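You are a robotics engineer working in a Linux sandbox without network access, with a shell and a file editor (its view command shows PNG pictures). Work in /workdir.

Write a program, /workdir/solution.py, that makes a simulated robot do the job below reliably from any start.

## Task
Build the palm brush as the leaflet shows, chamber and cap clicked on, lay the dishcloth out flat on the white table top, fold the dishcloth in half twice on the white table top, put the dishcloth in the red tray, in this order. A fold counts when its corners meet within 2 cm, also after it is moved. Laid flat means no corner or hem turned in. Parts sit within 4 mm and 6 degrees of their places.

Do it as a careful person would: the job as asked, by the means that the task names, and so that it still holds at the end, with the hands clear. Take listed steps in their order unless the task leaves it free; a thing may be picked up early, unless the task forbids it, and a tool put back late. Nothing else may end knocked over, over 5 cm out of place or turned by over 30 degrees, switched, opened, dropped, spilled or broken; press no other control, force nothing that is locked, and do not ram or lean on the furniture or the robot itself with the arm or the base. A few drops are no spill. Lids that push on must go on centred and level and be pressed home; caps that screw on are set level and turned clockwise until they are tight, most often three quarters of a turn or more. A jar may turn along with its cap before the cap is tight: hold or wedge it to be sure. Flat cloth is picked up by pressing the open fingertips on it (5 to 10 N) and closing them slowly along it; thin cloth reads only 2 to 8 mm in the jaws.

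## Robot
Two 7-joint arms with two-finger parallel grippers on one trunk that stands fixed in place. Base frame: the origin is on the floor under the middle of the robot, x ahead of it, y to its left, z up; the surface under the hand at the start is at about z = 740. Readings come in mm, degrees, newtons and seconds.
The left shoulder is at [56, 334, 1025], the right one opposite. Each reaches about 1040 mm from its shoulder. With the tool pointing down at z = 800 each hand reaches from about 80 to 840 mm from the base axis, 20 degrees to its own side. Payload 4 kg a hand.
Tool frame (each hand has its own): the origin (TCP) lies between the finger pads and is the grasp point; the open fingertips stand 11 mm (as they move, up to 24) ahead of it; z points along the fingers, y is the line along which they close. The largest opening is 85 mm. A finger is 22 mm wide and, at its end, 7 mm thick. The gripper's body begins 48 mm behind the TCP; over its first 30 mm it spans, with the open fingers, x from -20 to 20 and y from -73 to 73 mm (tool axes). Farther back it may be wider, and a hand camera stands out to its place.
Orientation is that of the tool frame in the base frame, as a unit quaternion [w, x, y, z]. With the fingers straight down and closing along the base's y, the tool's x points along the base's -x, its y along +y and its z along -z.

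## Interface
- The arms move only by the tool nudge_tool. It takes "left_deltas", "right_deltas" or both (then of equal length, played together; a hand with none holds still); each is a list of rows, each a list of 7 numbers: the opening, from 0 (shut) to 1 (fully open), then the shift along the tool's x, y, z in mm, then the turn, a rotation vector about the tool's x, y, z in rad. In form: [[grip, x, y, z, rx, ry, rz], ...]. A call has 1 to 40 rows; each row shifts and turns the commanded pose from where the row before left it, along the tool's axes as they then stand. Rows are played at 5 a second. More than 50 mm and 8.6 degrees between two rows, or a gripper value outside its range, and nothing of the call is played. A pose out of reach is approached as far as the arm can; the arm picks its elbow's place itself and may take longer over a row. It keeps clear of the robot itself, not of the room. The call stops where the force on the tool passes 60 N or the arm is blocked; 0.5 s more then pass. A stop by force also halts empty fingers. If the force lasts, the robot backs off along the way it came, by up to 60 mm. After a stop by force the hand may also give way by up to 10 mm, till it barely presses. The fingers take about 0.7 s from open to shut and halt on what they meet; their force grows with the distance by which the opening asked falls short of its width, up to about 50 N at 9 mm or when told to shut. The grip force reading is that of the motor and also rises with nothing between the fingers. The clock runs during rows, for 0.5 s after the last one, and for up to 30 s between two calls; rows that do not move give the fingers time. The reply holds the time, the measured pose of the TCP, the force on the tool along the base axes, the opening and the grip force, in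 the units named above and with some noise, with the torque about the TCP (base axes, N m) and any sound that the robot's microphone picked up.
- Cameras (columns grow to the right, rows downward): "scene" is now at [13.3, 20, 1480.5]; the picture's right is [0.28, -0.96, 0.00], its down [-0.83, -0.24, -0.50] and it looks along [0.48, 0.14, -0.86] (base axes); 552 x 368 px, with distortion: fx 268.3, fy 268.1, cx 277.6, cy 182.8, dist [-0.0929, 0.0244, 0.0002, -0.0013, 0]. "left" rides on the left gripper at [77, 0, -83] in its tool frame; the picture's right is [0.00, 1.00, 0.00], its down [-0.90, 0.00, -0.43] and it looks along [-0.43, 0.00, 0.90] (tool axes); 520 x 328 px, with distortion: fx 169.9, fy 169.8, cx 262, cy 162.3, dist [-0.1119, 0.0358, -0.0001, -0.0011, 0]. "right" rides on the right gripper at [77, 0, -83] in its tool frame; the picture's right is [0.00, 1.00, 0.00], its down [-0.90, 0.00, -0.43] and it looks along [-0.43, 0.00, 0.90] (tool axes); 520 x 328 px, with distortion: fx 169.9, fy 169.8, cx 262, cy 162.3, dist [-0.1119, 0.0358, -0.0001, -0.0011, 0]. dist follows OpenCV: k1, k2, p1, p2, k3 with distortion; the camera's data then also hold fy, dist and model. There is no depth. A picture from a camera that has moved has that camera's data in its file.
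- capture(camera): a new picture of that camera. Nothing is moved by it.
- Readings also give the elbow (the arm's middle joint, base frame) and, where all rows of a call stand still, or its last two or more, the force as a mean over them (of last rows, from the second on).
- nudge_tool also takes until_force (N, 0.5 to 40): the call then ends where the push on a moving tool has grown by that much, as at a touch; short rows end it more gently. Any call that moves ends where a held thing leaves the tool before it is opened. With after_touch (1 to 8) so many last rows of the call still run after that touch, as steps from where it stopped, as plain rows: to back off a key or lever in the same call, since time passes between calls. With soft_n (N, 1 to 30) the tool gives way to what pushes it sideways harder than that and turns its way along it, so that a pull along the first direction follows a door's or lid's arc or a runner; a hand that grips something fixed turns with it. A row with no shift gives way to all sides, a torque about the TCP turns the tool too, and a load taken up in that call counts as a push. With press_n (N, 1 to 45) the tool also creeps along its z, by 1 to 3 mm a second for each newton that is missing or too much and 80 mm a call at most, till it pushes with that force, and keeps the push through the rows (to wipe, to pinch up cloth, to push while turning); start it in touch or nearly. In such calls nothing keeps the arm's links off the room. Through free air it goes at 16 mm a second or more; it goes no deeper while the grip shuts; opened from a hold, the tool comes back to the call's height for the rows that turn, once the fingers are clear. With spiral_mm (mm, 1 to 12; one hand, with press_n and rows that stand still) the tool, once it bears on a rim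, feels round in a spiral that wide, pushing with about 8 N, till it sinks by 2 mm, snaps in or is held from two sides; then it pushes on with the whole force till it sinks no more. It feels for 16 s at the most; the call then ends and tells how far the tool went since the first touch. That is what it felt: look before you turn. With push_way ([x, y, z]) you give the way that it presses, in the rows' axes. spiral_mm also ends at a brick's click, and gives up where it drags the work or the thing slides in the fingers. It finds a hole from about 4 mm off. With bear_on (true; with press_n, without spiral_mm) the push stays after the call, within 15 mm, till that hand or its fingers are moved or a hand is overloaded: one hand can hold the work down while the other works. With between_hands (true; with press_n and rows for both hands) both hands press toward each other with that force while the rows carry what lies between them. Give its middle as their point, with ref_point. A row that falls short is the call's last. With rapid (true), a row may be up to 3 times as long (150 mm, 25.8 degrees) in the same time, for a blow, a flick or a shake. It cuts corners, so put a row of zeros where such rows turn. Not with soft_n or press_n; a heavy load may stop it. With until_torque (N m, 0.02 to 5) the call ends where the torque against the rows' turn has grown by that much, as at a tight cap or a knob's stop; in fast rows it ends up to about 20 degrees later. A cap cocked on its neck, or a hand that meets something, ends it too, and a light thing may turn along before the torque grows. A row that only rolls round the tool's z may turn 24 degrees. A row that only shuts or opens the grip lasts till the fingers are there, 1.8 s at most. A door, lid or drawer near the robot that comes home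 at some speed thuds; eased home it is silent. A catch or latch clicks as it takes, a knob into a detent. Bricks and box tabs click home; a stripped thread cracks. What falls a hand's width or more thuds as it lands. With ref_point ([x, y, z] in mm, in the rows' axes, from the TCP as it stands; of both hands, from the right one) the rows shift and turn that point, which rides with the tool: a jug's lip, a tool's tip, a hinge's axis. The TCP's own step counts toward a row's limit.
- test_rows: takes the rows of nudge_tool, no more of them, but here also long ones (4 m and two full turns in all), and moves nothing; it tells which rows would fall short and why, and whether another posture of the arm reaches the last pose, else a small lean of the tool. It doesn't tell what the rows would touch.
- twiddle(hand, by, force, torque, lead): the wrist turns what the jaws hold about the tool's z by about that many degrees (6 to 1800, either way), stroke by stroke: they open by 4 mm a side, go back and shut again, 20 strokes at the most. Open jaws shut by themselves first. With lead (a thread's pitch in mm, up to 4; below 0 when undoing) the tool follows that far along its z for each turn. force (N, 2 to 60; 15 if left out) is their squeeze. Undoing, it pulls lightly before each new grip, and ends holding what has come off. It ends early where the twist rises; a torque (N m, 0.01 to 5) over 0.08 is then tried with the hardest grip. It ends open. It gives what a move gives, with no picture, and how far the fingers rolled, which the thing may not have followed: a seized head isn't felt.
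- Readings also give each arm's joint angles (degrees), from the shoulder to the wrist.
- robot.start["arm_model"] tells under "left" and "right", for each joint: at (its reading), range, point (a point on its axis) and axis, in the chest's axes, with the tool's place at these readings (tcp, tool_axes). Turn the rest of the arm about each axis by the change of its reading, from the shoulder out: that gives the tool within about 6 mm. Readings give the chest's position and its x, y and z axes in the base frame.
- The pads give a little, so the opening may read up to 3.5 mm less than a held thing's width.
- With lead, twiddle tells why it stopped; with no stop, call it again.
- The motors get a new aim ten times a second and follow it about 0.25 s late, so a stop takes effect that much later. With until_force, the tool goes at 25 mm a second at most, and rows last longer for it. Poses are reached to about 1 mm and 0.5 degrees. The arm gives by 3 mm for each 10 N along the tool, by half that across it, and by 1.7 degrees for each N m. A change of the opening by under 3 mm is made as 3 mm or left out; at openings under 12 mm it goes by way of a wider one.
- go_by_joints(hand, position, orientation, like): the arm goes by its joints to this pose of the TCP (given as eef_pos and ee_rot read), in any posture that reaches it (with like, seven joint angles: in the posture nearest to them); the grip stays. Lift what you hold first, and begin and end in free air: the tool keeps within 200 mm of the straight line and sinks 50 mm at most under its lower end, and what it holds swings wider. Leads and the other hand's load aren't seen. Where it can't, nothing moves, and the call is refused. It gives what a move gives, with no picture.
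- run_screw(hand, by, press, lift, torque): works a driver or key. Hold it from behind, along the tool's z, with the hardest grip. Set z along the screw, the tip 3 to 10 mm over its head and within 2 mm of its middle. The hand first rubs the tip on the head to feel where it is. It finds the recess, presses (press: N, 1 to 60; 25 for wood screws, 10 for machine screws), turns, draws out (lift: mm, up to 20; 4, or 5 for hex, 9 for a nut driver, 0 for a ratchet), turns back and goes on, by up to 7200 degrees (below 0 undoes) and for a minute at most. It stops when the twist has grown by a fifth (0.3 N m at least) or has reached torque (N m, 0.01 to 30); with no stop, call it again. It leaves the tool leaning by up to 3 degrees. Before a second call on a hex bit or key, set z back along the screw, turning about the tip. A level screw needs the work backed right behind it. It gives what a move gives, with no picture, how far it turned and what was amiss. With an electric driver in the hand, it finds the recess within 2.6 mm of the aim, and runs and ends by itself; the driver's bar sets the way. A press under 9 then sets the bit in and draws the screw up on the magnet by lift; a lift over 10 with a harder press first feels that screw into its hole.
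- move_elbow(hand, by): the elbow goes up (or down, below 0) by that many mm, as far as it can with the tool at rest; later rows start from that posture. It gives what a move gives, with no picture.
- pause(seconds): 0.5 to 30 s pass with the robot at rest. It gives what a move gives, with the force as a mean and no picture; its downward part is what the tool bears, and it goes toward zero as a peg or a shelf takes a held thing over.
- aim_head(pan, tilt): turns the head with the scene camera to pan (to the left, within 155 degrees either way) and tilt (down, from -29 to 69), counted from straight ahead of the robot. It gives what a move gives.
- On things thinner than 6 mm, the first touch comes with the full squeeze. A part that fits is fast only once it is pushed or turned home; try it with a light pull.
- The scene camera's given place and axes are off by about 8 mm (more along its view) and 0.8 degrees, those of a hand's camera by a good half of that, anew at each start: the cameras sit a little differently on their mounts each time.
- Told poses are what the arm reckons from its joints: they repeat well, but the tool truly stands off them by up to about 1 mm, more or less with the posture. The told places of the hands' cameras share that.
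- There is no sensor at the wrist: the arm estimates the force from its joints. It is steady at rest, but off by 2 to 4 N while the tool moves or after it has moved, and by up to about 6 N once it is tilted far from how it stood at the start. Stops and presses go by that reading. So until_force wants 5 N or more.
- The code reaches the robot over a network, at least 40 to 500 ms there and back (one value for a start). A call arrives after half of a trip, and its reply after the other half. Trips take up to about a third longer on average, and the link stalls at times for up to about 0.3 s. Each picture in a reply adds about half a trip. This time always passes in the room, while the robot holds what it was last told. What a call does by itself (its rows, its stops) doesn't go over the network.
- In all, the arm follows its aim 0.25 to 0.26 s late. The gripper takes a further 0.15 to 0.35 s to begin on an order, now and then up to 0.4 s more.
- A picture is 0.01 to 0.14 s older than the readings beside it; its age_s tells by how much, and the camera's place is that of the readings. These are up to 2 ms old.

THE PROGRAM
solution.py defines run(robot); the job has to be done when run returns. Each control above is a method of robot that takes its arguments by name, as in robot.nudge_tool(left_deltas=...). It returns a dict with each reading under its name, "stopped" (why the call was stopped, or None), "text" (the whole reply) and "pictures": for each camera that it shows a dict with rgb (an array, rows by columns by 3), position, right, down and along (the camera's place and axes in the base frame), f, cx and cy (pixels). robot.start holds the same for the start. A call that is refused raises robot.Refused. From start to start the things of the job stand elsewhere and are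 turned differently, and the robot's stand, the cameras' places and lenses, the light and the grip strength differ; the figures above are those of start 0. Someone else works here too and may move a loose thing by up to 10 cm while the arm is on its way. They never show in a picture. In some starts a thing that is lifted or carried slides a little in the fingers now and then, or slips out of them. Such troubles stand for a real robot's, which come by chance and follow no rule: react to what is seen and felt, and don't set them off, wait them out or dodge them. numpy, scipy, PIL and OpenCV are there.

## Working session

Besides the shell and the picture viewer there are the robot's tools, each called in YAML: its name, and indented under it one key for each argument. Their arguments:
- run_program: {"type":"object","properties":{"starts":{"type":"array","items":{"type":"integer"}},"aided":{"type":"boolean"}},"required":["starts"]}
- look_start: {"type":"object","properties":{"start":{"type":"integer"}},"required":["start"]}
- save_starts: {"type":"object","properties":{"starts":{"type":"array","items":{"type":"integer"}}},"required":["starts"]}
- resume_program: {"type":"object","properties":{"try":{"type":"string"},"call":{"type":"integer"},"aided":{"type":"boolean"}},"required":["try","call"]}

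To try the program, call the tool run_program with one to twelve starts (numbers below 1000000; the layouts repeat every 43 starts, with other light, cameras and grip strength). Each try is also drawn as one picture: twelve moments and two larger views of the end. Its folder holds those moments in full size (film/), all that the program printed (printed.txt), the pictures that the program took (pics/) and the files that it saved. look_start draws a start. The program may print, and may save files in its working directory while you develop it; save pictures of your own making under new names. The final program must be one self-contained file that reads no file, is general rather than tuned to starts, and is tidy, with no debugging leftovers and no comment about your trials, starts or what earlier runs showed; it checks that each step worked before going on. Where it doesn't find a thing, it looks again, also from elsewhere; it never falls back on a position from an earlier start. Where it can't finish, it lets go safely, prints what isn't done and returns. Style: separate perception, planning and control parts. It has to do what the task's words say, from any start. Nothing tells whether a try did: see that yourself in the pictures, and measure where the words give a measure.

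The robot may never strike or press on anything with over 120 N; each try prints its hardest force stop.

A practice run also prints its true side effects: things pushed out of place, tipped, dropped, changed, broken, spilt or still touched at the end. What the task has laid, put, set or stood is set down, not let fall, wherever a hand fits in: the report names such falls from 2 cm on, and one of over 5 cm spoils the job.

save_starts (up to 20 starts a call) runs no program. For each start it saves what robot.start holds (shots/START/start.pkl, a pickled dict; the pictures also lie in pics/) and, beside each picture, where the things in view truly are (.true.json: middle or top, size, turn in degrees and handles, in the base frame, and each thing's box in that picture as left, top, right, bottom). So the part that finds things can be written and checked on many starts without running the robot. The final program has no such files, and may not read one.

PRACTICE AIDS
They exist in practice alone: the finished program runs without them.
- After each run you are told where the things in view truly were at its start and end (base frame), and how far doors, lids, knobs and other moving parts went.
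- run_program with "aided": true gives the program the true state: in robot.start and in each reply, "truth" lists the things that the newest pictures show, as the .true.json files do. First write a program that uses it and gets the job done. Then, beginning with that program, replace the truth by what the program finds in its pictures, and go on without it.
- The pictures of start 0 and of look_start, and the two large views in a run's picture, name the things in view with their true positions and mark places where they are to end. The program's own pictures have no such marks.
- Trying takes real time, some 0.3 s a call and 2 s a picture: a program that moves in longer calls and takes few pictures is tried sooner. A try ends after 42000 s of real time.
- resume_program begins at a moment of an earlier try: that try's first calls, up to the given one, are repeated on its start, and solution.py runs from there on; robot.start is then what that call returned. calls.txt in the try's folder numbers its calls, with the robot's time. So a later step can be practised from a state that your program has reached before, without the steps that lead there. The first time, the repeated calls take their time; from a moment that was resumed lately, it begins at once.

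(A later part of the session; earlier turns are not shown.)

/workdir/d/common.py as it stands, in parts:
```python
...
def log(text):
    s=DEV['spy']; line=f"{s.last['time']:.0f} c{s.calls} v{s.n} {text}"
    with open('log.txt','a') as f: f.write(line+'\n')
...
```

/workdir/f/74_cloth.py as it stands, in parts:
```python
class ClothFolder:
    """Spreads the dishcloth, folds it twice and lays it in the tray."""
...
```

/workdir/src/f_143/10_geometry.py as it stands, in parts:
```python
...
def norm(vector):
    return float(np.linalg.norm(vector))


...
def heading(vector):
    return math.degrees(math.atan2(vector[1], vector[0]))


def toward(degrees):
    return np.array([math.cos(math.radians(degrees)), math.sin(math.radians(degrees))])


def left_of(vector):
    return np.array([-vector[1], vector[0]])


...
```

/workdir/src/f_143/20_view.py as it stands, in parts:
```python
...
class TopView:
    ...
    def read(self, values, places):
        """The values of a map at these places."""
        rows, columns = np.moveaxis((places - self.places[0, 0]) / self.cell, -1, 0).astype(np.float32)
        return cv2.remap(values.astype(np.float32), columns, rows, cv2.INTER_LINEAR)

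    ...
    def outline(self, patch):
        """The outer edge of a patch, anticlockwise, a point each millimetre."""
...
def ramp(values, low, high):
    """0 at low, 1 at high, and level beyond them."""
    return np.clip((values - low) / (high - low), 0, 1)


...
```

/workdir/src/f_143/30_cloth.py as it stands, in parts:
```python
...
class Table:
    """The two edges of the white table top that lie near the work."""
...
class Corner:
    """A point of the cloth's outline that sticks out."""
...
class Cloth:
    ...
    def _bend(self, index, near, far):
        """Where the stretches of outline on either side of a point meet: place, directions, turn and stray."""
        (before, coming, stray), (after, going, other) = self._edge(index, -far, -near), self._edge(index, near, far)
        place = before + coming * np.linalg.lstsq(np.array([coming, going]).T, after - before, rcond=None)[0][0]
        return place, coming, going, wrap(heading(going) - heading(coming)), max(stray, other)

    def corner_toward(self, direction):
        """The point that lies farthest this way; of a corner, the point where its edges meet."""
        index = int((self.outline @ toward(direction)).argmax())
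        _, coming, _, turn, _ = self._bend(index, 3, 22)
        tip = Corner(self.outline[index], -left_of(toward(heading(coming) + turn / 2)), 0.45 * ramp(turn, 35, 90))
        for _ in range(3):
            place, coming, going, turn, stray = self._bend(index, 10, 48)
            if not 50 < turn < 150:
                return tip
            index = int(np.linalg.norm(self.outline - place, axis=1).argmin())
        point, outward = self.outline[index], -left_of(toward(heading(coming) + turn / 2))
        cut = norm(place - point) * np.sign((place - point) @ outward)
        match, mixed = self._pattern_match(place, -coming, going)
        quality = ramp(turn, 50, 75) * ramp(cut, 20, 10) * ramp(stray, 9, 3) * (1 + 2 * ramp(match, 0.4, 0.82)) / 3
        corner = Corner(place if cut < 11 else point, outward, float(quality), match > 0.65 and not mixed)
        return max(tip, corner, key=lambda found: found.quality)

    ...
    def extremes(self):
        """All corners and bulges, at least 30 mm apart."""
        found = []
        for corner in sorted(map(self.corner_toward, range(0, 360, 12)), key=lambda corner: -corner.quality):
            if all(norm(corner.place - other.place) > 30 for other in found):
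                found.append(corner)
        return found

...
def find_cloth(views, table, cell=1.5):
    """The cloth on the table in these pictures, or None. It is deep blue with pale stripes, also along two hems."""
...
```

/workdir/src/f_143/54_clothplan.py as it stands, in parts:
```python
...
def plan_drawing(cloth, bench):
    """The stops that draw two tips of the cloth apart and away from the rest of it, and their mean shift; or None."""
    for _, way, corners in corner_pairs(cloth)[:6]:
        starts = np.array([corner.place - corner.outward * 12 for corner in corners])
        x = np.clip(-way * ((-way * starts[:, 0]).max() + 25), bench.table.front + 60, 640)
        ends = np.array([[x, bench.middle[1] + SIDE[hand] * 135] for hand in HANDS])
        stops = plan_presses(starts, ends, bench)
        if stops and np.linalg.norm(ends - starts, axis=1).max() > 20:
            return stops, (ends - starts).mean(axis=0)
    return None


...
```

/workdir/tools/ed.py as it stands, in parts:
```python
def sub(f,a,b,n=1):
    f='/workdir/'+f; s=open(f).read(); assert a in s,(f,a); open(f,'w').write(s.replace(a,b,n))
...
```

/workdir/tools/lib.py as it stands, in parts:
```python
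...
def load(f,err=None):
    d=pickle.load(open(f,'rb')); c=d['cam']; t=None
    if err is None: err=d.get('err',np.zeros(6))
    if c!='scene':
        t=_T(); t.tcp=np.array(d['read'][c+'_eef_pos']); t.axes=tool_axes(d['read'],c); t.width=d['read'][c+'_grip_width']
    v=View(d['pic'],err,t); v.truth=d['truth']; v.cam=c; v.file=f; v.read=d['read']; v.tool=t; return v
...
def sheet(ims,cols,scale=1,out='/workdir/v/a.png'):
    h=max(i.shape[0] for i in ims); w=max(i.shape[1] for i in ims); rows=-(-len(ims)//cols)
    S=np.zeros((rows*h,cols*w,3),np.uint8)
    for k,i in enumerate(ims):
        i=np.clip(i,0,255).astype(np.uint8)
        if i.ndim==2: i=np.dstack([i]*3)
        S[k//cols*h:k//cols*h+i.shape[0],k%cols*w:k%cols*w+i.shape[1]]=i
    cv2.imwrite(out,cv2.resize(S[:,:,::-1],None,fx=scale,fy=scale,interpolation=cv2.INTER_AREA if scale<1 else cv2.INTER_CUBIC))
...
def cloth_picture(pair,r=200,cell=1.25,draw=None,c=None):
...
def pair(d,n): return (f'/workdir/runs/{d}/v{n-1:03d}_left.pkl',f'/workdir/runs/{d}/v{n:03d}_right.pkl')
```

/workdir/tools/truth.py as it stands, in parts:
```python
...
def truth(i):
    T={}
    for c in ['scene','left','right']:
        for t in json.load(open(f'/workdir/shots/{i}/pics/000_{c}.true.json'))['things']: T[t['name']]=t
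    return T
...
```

View /workdir/v/a.png

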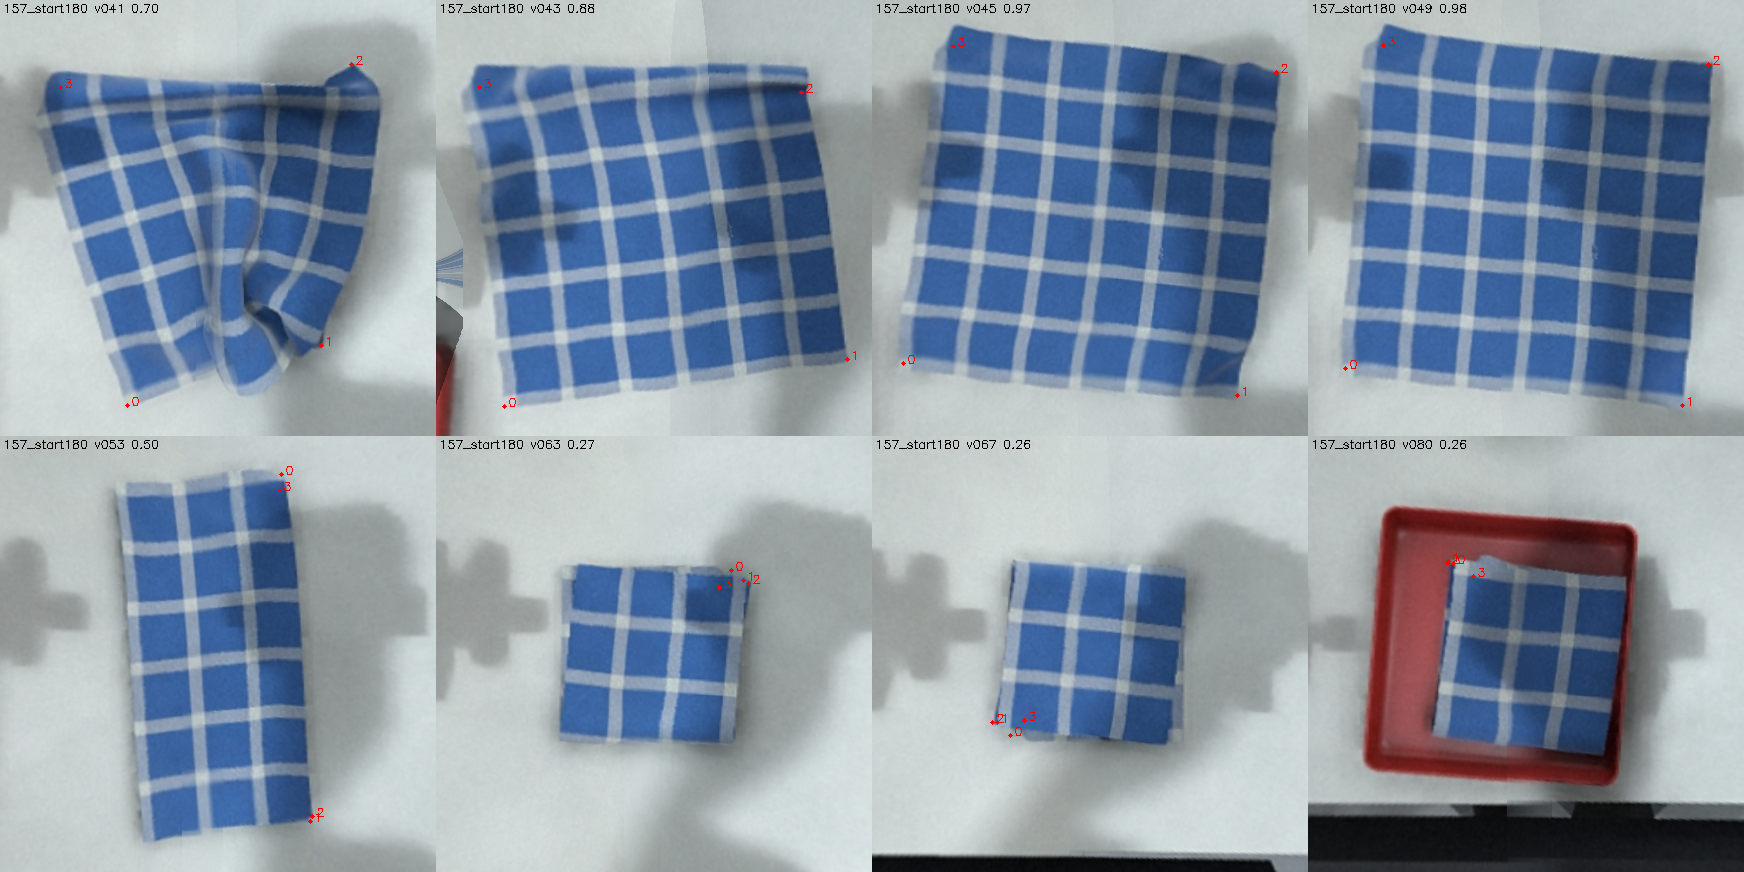

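```bash
cd /workdir; cat > /tmp/p.py <<'E'
import sys; sys.path.insert(0,'/workdir/tools')
from lib import *
import re
ims=[]
for d in ('157_start180','133_start94','157_start223','150_start137'):
    ns=[int(l.split()[2][1:]) for l in open(f'runs/{d}/log.txt') if 'SEEN' in l][:3]
    for n in ns: ims.append(cloth_picture(pair(d,n),170,1.2))
sheet(ims,6)
E
python /tmp/p.py
```

```text
(no output)
```

View /workdir/v/a.png

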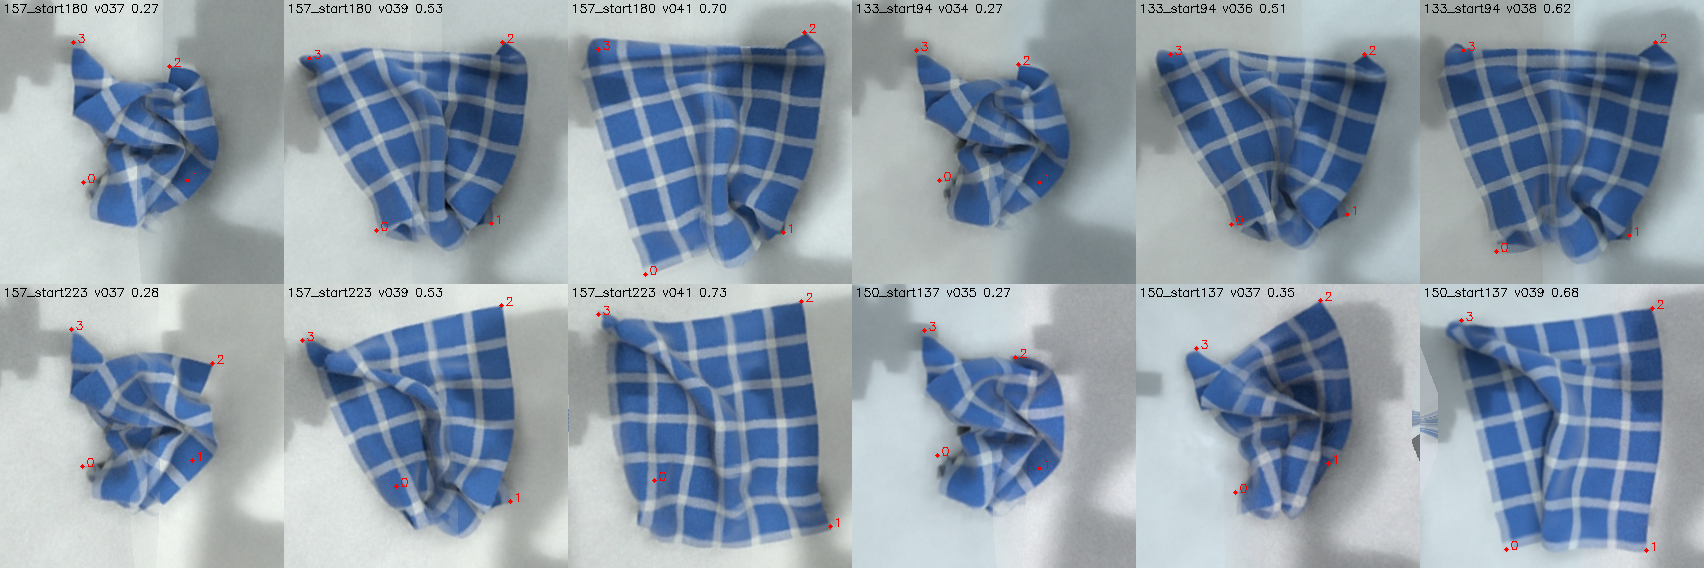

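```bash
cd /workdir && sed -n 38,47p f/30_cloth.py; cat > /tmp/p.py <<'E'
import sys; sys.path.insert(0,'/workdir/tools')
from lib import *
import re,os
# every draw: width of the cloth 20 mm behind the tip; whether a true corner is at the tip; what became of it
for f in sorted(glob.glob('runs/1[3-5]?_start*/log.txt')):
    d=f.split('/')[1]; L=open(f).read().split('\n')
    if not any('BRUSH' in l for l in L): continue
    S=[(i,int(l.split()[2][1:])) for i,l in enumerate(L) if 'SEEN' in l]
    for (i,n),(j,m) in zip(S,S[1:]):
        if 'fold_once' in L[i]: break
        if not L[i].endswith('spread') or not any(' draw ' in l and 'True' in l for l in L[i:j]) or any('held' in l for l in L[i:j]): continue
        l=[l for l in L[i:j] if ' draw ' in l][-1]
        try: va=[load(x) for x in pair(d,n)]; vb=[load(x) for x in pair(d,m)]
        except Exception: continue
        a=find_cloth(va,Table(215,-640)); b=find_cloth(vb,Table(215,-640))
        for k,dist in re.findall(r'c(\d) d(\d+)',l):
            k=int(k)
            if int(dist)>22: continue
            p,q=(np.array(v[1].truth['dishcloth']['own_corners'][k]) for v in (va,vb))
            depth=lambda c,p: cv2.pointPolygonTest(c.outline.astype(np.float32),tuple(map(float,p[:2])),True)
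            e=min(a.extremes(),key=lambda e:norm(e.place-p[:2])); idx=int(np.linalg.norm(a.outline-e.place,axis=1).argmin())
            print(d,n,f"c{k} d{dist} z{p[2]-740:.0f} turn {a._bend(idx,5,30)[3]:.0f} q{e.quality:.2f} depth {depth(a,p):.0f} -> {depth(b,q):.0f}", '***' if depth(b,q)>5 and depth(a,p)<4 else '')
E
python /tmp/p.py | sort -k7,7n | awk '{print}' | cut -c1-80
```

```text
@dataclass(frozen=True)
class Corner:
    """A point of the cloth's outline that sticks out."""

    place: np.ndarray
    outward: np.ndarray
    quality: float  # 1 for one of the cloth's own corners lying open, 0 for a round fold
    even: bool = False  # whether two hems of the same colour meet here

133_start94 63 c3 d18 z1 turn 16 q0.00 depth 20 -> 20 
150_start134 36 c2 d18 z1 turn 47 q0.10 depth 23 -> 25 
157_start134 36 c2 d17 z1 turn 48 q0.10 depth 22 -> 11 
157_start177 54 c2 d10 z1 turn 52 q0.13 depth 20 -> 24 
133_start94 45 c0 d7 z8 turn 62 q0.84 depth -5 -> -8 
133_start94 73 c0 d21 z3 turn 64 q0.78 depth -9 -> -8 
137_start109 39 c1 d11 z7 turn 64 q0.36 depth 0 -> -1 
133_start94 79 c0 d21 z3 turn 66 q0.70 depth -10 -> -9 
133_start94 65 c0 d18 z10 turn 67 q0.82 depth -7 -> -7 
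133_start94 71 c0 d20 z6 turn 67 q0.75 depth -7 -> -9 
133_start94 37 c2 d14 z2 turn 69 q0.27 depth -2 -> -2 
133_start94 77 c0 d18 z7 turn 69 q0.71 depth -7 -> -10 
133_start94 47 c0 d20 z3 turn 71 q0.75 depth -8 -> -8 
133_start94 53 c0 d15 z16 turn 73 q0.83 depth -3 -> -7 
133_start94 63 c2 d14 z1 turn 73 q0.86 depth -3 -> -3 
133_start94 85 c0 d20 z5 turn 74 q0.58 depth -9 -> -8 
157_start177 56 c2 d19 z1 turn 78 q0.47 depth 24 -> 16 
150_start134 44 c2 d22 z1 turn 84 q0.38 depth 17 -> 14 
150_start136 36 c3 d13 z1 turn 84 q0.53 depth -4 -> -2 
157_start180 40 c2 d18 z1 turn 84 q0.43 depth -3 -> -2 
157_start158 36 c2 d9 z1 turn 85 q1.00 depth -3 -> -3 
133_start100 36 c3 d11 z1 turn 86 q0.77 depth -3 -> -1 
133_start93 38 c3 d12 z1 turn 86 q0.63 depth -3 -> -1 
138_start111 36 c3 d9 z1 turn 86 q0.45 depth -2 -> -3 
150_start134 42 c1 d10 z2 turn 86 q0.66 depth -1 -> -2 
138_start113 39 c3 d10 z1 turn 87 q0.64 depth -3 -> -0 
150_start137 38 c2 d10 z1 turn 87 q0.76 depth -3 -> -3 
150_start154 35 c3 d11 z1 turn 87 q0.51 depth -4 -> -3 
157_start167 43 c3 d11 z1 turn 87 q0.73 depth -2 -> -2 
157_start196 42 c3 d10 z2 turn 87 q0.59 depth -1 -> -1 
137_start105 36 c3 d12 z1 turn 88 q0.76 depth -2 -> -2 
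137_start110 39 c3 d13 z2 turn 88 q0.55 depth -4 -> -3 
142_start119 36 c3 d12 z1 turn 88 q0.99 depth -4 -> -4 
142_start120 40 c3 d13 z1 turn 88 q0.67 depth -2 -> -2 
150_start142 37 c3 d8 z1 turn 88 q0.58 depth -1 -> 0 
150_start156 37 c3 d13 z1 turn 88 q1.00 depth -4 -> -4 
137_start101 37 c2 d12 z1 turn 89 q0.91 depth -4 -> -4 
137_start101 37 c3 d14 z1 turn 89 q0.45 depth -2 -> -2 
138_start112 35 c3 d12 z1 turn 89 q0.92 depth -4 -> -2 
138_start112 37 c2 d11 z3 turn 89 q1.00 depth -2 -> -3 
150_start153 37 c3 d12 z2 turn 89 q0.57 depth -2 -> -2 
150_start154 35 c2 d16 z2 turn 89 q0.45 depth -2 -> -1 
133_start99 39 c3 d7 z2 turn 90 q0.46 depth -2 -> -2 
137_start106 37 c2 d15 z1 turn 90 q0.57 depth -4 -> -5 
137_start106 37 c3 d8 z2 turn 90 q0.53 depth -2 -> -1 
137_start109 39 c3 d14 z1 turn 90 q0.45 depth -2 -> -2 
142_start119 36 c2 d12 z1 turn 90 q0.92 depth -3 -> -1 
150_start132 36 c3 d5 z3 turn 90 q0.54 depth -2 -> -2 
150_start142 37 c2 d10 z1 turn 90 q0.97 depth -2 -> -2 
150_start155 35 c3 d10 z1 turn 90 q0.89 depth -2 -> -1 
150_start153 37 c2 d12 z1 turn 91 q0.99 depth -4 -> -4 
157_start223 40 c2 d10 z1 turn 91 q1.00 depth -3 -> -4 
133_start100 36 c2 d13 z1 turn 92 q0.87 depth -3 -> -3 
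133_start94 35 c2 d22 z1 turn 92 q0.23 depth -2 -> -2 
137_start108 37 c3 d5 z2 turn 92 q0.47 depth -2 -> -3 
137_start109 41 c3 d12 z1 turn 92 q1.00 depth -2 -> -2 
142_start120 40 c2 d12 z1 turn 92 q1.00 depth -4 -> -4 
150_start136 36 c2 d8 z9 turn 92 q0.81 depth -2 -> -1 
157_start196 42 c2 d14 z1 turn 92 q1.00 depth -5 -> -3 
133_start94 47 c1 d14 z2 turn 93 q1.00 depth -3 -> -3 
133_start99 39 c2 d9 z1 turn 93 q1.00 depth -2 -> -1 
137_start108 37 c2 d11 z3 turn 93 q1.00 depth -4 -> -3 
137_start109 41 c2 d13 z1 turn 93 q0.74 depth -4 -> -4 
138_start112 35 c2 d11 z3 turn 93 q0.91 depth -3 -> -2 
150_start132 36 c2 d11 z1 turn 93 q0.78 depth -3 -> -3 
150_start134 38 c3 d8 z1 turn 93 q1.00 depth -1 -> -1 
157_start158 36 c3 d8 z1 turn 93 q0.44 depth -3 -> -3 
133_start94 77 c1 d14 z3 turn 94 q1.00 depth -3 -> -3 
133_start94 79 c1 d15 z3 turn 94 q1.00 depth -3 -> -3 
150_start134 44 c1 d14 z1 turn 94 q1.00 depth -2 -> -1 
133_start94 45 c1 d13 z2 turn 95 q1.00 depth -3 -> -3 
133_start94 85 c1 d12 z3 turn 95 q1.00 depth -2 -> -3 
133_start98 36 c2 d12 z1 turn 95 q1.00 depth -3 -> -2 
137_start110 39 c2 d12 z1 turn 95 q0.60 depth -4 -> -4 
138_start112 37 c3 d12 z1 turn 95 q0.82 depth -2 -> -2 
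142_start118 44 c2 d15 z1 turn 95 q1.00 depth -3 -> -2 
133_start93 38 c2 d6 z11 turn 96 q0.73 depth -1 -> -1 
137_start105 36 c2 d12 z1 turn 96 q0.89 depth -4 -> -4 
150_start156 37 c2 d9 z9 turn 96 q0.62 depth -1 -> -0 
157_start167 43 c2 d12 z1 turn 96 q0.90 depth -4 -> -4 
157_start204 40 c2 d12 z1 turn 96 q0.97 depth -4 -> -3 
157_start223 38 c2 d17 z1 turn 96 q0.45 depth -5 -> -3 
133_start91 38 c2 d6 z6 turn 97 q1.00 depth 0 -> -1 
133_start94 71 c1 d13 z3 turn 97 q1.00 depth -2 -> -2 
133_start94 73 c1 d15 z2 turn 98 q1.00 depth -2 -> -3 
138_start113 39 c2 d10 z9 turn 98 q0.55 depth -1 -> -1 
133_start91 36 c2 d12 z3 turn 99 q0.64 depth -3 -> 0 
157_start134 38 c3 d7 z8 turn 99 q0.93 depth 1 -> -0 
133_start94 53 c1 d13 z2 turn 100 q1.00 depth -3 -> -2 
133_start94 65 c1 d15 z2 turn 100 q0.73 depth -3 -> -3 
157_start204 42 c2 d11 z1 turn 100 q0.91 depth -3 -> -2 
157_start177 56 c3 d8 z7 turn 102 q1.00 depth 1 -> 0 
133_start94 37 c3 d8 z1 turn 104 q0.45 depth 2 -> 3 
157_start180 40 c3 d8 z1 turn 113 q0.45 depth 2 -> 12 ***
133_start94 35 c3 d20 z17 turn 125 q0.45 depth -7 -> 2 
133_start98 36 c3 d15 z8 turn 126 q0.45 depth -2 -> -2 
157_start204 42 c3 d15 z8 turn 126 q0.45 depth -4 -> -5 
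133_start91 36 c3 d12 z11 turn 127 q0.45 depth 2 -> -3 
157_start177 54 c3 d18 z15 turn 127 q0.45 depth -5 -> 1 
157_start223 38 c3 d19 z18 turn 127 q0.45 depth -7 -> -7 
150_start134 36 c3 d11 z16 turn 128 q0.45 depth 1 -> -1 
157_start134 36 c3 d10 z18 turn 128 q0.45 depth 1 -> 1 
150_start137 36 c3 d13 z17 turn 129 q0.45 depth -7 -> -5 
157_start180 38 c3 d14 z18 turn 131 q0.45 depth -1 -> 2 
157_start223 40 c3 d19 z8 turn 136 q0.45 depth -7 -> -8 
157_start204 40 c3 d18 z10 turn 138 q0.45 depth -6 -> -4 
150_start137 38 c3 d16 z1 turn 139 q0.45 depth -5 -> -4 
142_start118 44 c3 d14 z10 turn 142 q0.45 depth -4 -> -2 
133_start91 38 c3 d21 z13 turn 143 q0.45 depth -3 -> -1 
```

```bash
cd /workdir && python - <<'E'
import sys; sys.path.insert(0,'tools')
from ed import *
p='f/30_cloth.py'
sub(p,'''meet here
''','''meet here
    rolled: bool = False  # whether it is a corner rolled up to a sharp point
''')
sub(p,'''        tip = Corner(self.outline[index], -left_of(toward(heading(coming) + turn / 2)), 0.45 * ramp(turn, 35, 90))
''','''        tip = Corner(self.outline[index], -left_of(toward(heading(coming) + turn / 2)), 0.45 * ramp(turn, 35, 90),
                     rolled=self._bend(index, 5, 30)[3] > 110)
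''')
sub('f/54_clothplan.py','''corner.place - corner.outward * 12 for corner in corners''','''corner.place - corner.outward * (30 if corner.rolled else 12) for corner in corners''')
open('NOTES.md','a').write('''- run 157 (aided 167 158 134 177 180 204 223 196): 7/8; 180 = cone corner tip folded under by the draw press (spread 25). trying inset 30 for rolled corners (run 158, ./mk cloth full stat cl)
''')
E
cat d/cl.py; cat > d/cl.py <<'E'
STOP=['fold_once']; DEV['max']=12
run=cloth_run
ClothFolder.work=_w
E
./mk cloth full stat cl
```

```text
def tips(tag):
    A=DEV['arms']; A.look('right'); c=cc(); t=A.pose('right').tip
    log(f"  {tag} w{A.width('right')} f{A.squeeze('right'):.0f} "+' '.join(f"c{k}{(c[k]-t).round().astype(int).tolist()}".replace(' ','') for k in np.argsort(np.linalg.norm(c-t,axis=1))[:2]))
def face_pose(edge,out,yaw,lean,width,z):
    """lower pad's tip edge at edge (xy), finger's underside at height z"""
    s,c=math.sin(math.radians(lean)),math.cos(math.radians(lean))
    return Pose.at_tip(at_height(edge-out*width/2*c,TABLE_Z+z+(width/2+7)*s),yaw,out*lean,width)
def classical(F,cloth,v):
    A,H=F.arms,F.hands; fr=cloth.frame(90); a,b=fr.middles[3],fr.middles[1]; way=unit(b-a); out=-way
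    side=left_of(way)*v.get('side',0); a=a+side; b=b+side
    yaw=heading(way)-270; A.fly({'left':parked('left')})
    if v['k']=='U':
        bite,w0=v.get('a',36),v.get('w0',50)
        P=Pose.at_tip(at_height(a+way*(bite-w0/2),TABLE_Z+8),yaw,out*v.get('roll',2),w0)
        A.fly({'right':P.raised(40)},over=865)
        if v.get('pin'):
            A.move({'right':P},step=12.0,within=25.0); A.press(['right'],v.get('f',12),[w0]*2+[*np.linspace(w0,5,12)],{'right':way*(w0-5)/2}); H.shut(['right'])
        else: H.pinch({'right':P},v.get('f',12))
        l0=0
    else:
        w0,w1=v.get('w0',70),v.get('w1',35); bite=v.get('a',20); l0=48
        P=Pose.at_tip(at_height(a+way*v.get('ins',14),TABLE_Z+8),yaw-90,(0,0),w0)
        A.fly({'right':P.raised(40)},over=865); H.gather({'right':P},8,w1); A.rise(['right'],50); tips('tunnel')
        w=v.get('w',34); P0=face_pose(a+out*14,out,yaw,l0,w,1); P1=face_pose(a+way*bite,out,yaw,l0,w,1)
        A.travel({'right':P0.raised(60)}); A.move({'right':P0},step=15.0); tips('before'); A.move({'right':P1},step=8.0); tips('in')
        A.move(*[{'right':face_pose(a+way*bite,out,yaw,l0,x,2)} for x in (*np.arange(w-7,4,-7),0,0,0)]); H.shut(['right'])
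    tips('held')
    mid=(a+b)/2; R=norm(b-a)/2-bite; l1=v.get('lean',48); z1=v.get('z',14); wayp=[]
    for t in (25,50,75,100,125,150,165,180):
        s=t/180; r=R+v.get('over',0)*s
        wayp.append({'right':Pose.at_tip(at_height(mid-way*r*math.cos(math.radians(t)),TABLE_Z+8+(z1-8)*s+0.8*R*math.sin(math.radians(t))),yaw,way*(l1*s-l0*(1-s)))})
    A.move(*wayp[:4],step=18.0); tips('top'); A.move(*wayp[4:],step=15.0); tips('down')
    E=wayp[-1]['right']; w=v.get('open',24); edge=E.tip[:2]; z=z1-7*math.sin(math.radians(l1))
    A.move(*[{'right':face_pose(edge,way,yaw,l1,x,z)} for x in (w/2,w,w,w)]); 
    A.move({'right':face_pose(edge+way*45,way,yaw,l1,w,z+4)},{'right':face_pose(edge+way*50,way,yaw,l1-15,w,z+60)},step=10.0)
def packet(F,tag='PACKET'):
    c=F.survey(); f=c.frame(90); offs(tag,0); log(f"   sides {f.sides.round()} cuts {f.cuts.round()} top {TRUTH['dishcloth']['top_z']-740:.0f}"); return c
def run(robot):
    global FIRST_FOLD
    F=resumed(robot,SRC); v=VAR[(runno()-BASE)%len(VAR)]; log(f"{v}")
    try:
        if TRUTH['dishcloth']['lies_open']>0.9:
            FIRST_FOLD=replace(FIRST_FOLD,home=(440,-230),lines=(90,)); F.fold_once(F.survey())
        c=F.survey(); f=c.frame(90); log(f"STRIP {gaps()} {f.sides.round()} {f.cuts.round()} at {c.centre.round()}")
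        classical(F,c,v); F.expected=c.centre+[0,74]; packet(F)
    except Trouble as t: log(f'trouble {t}')
```

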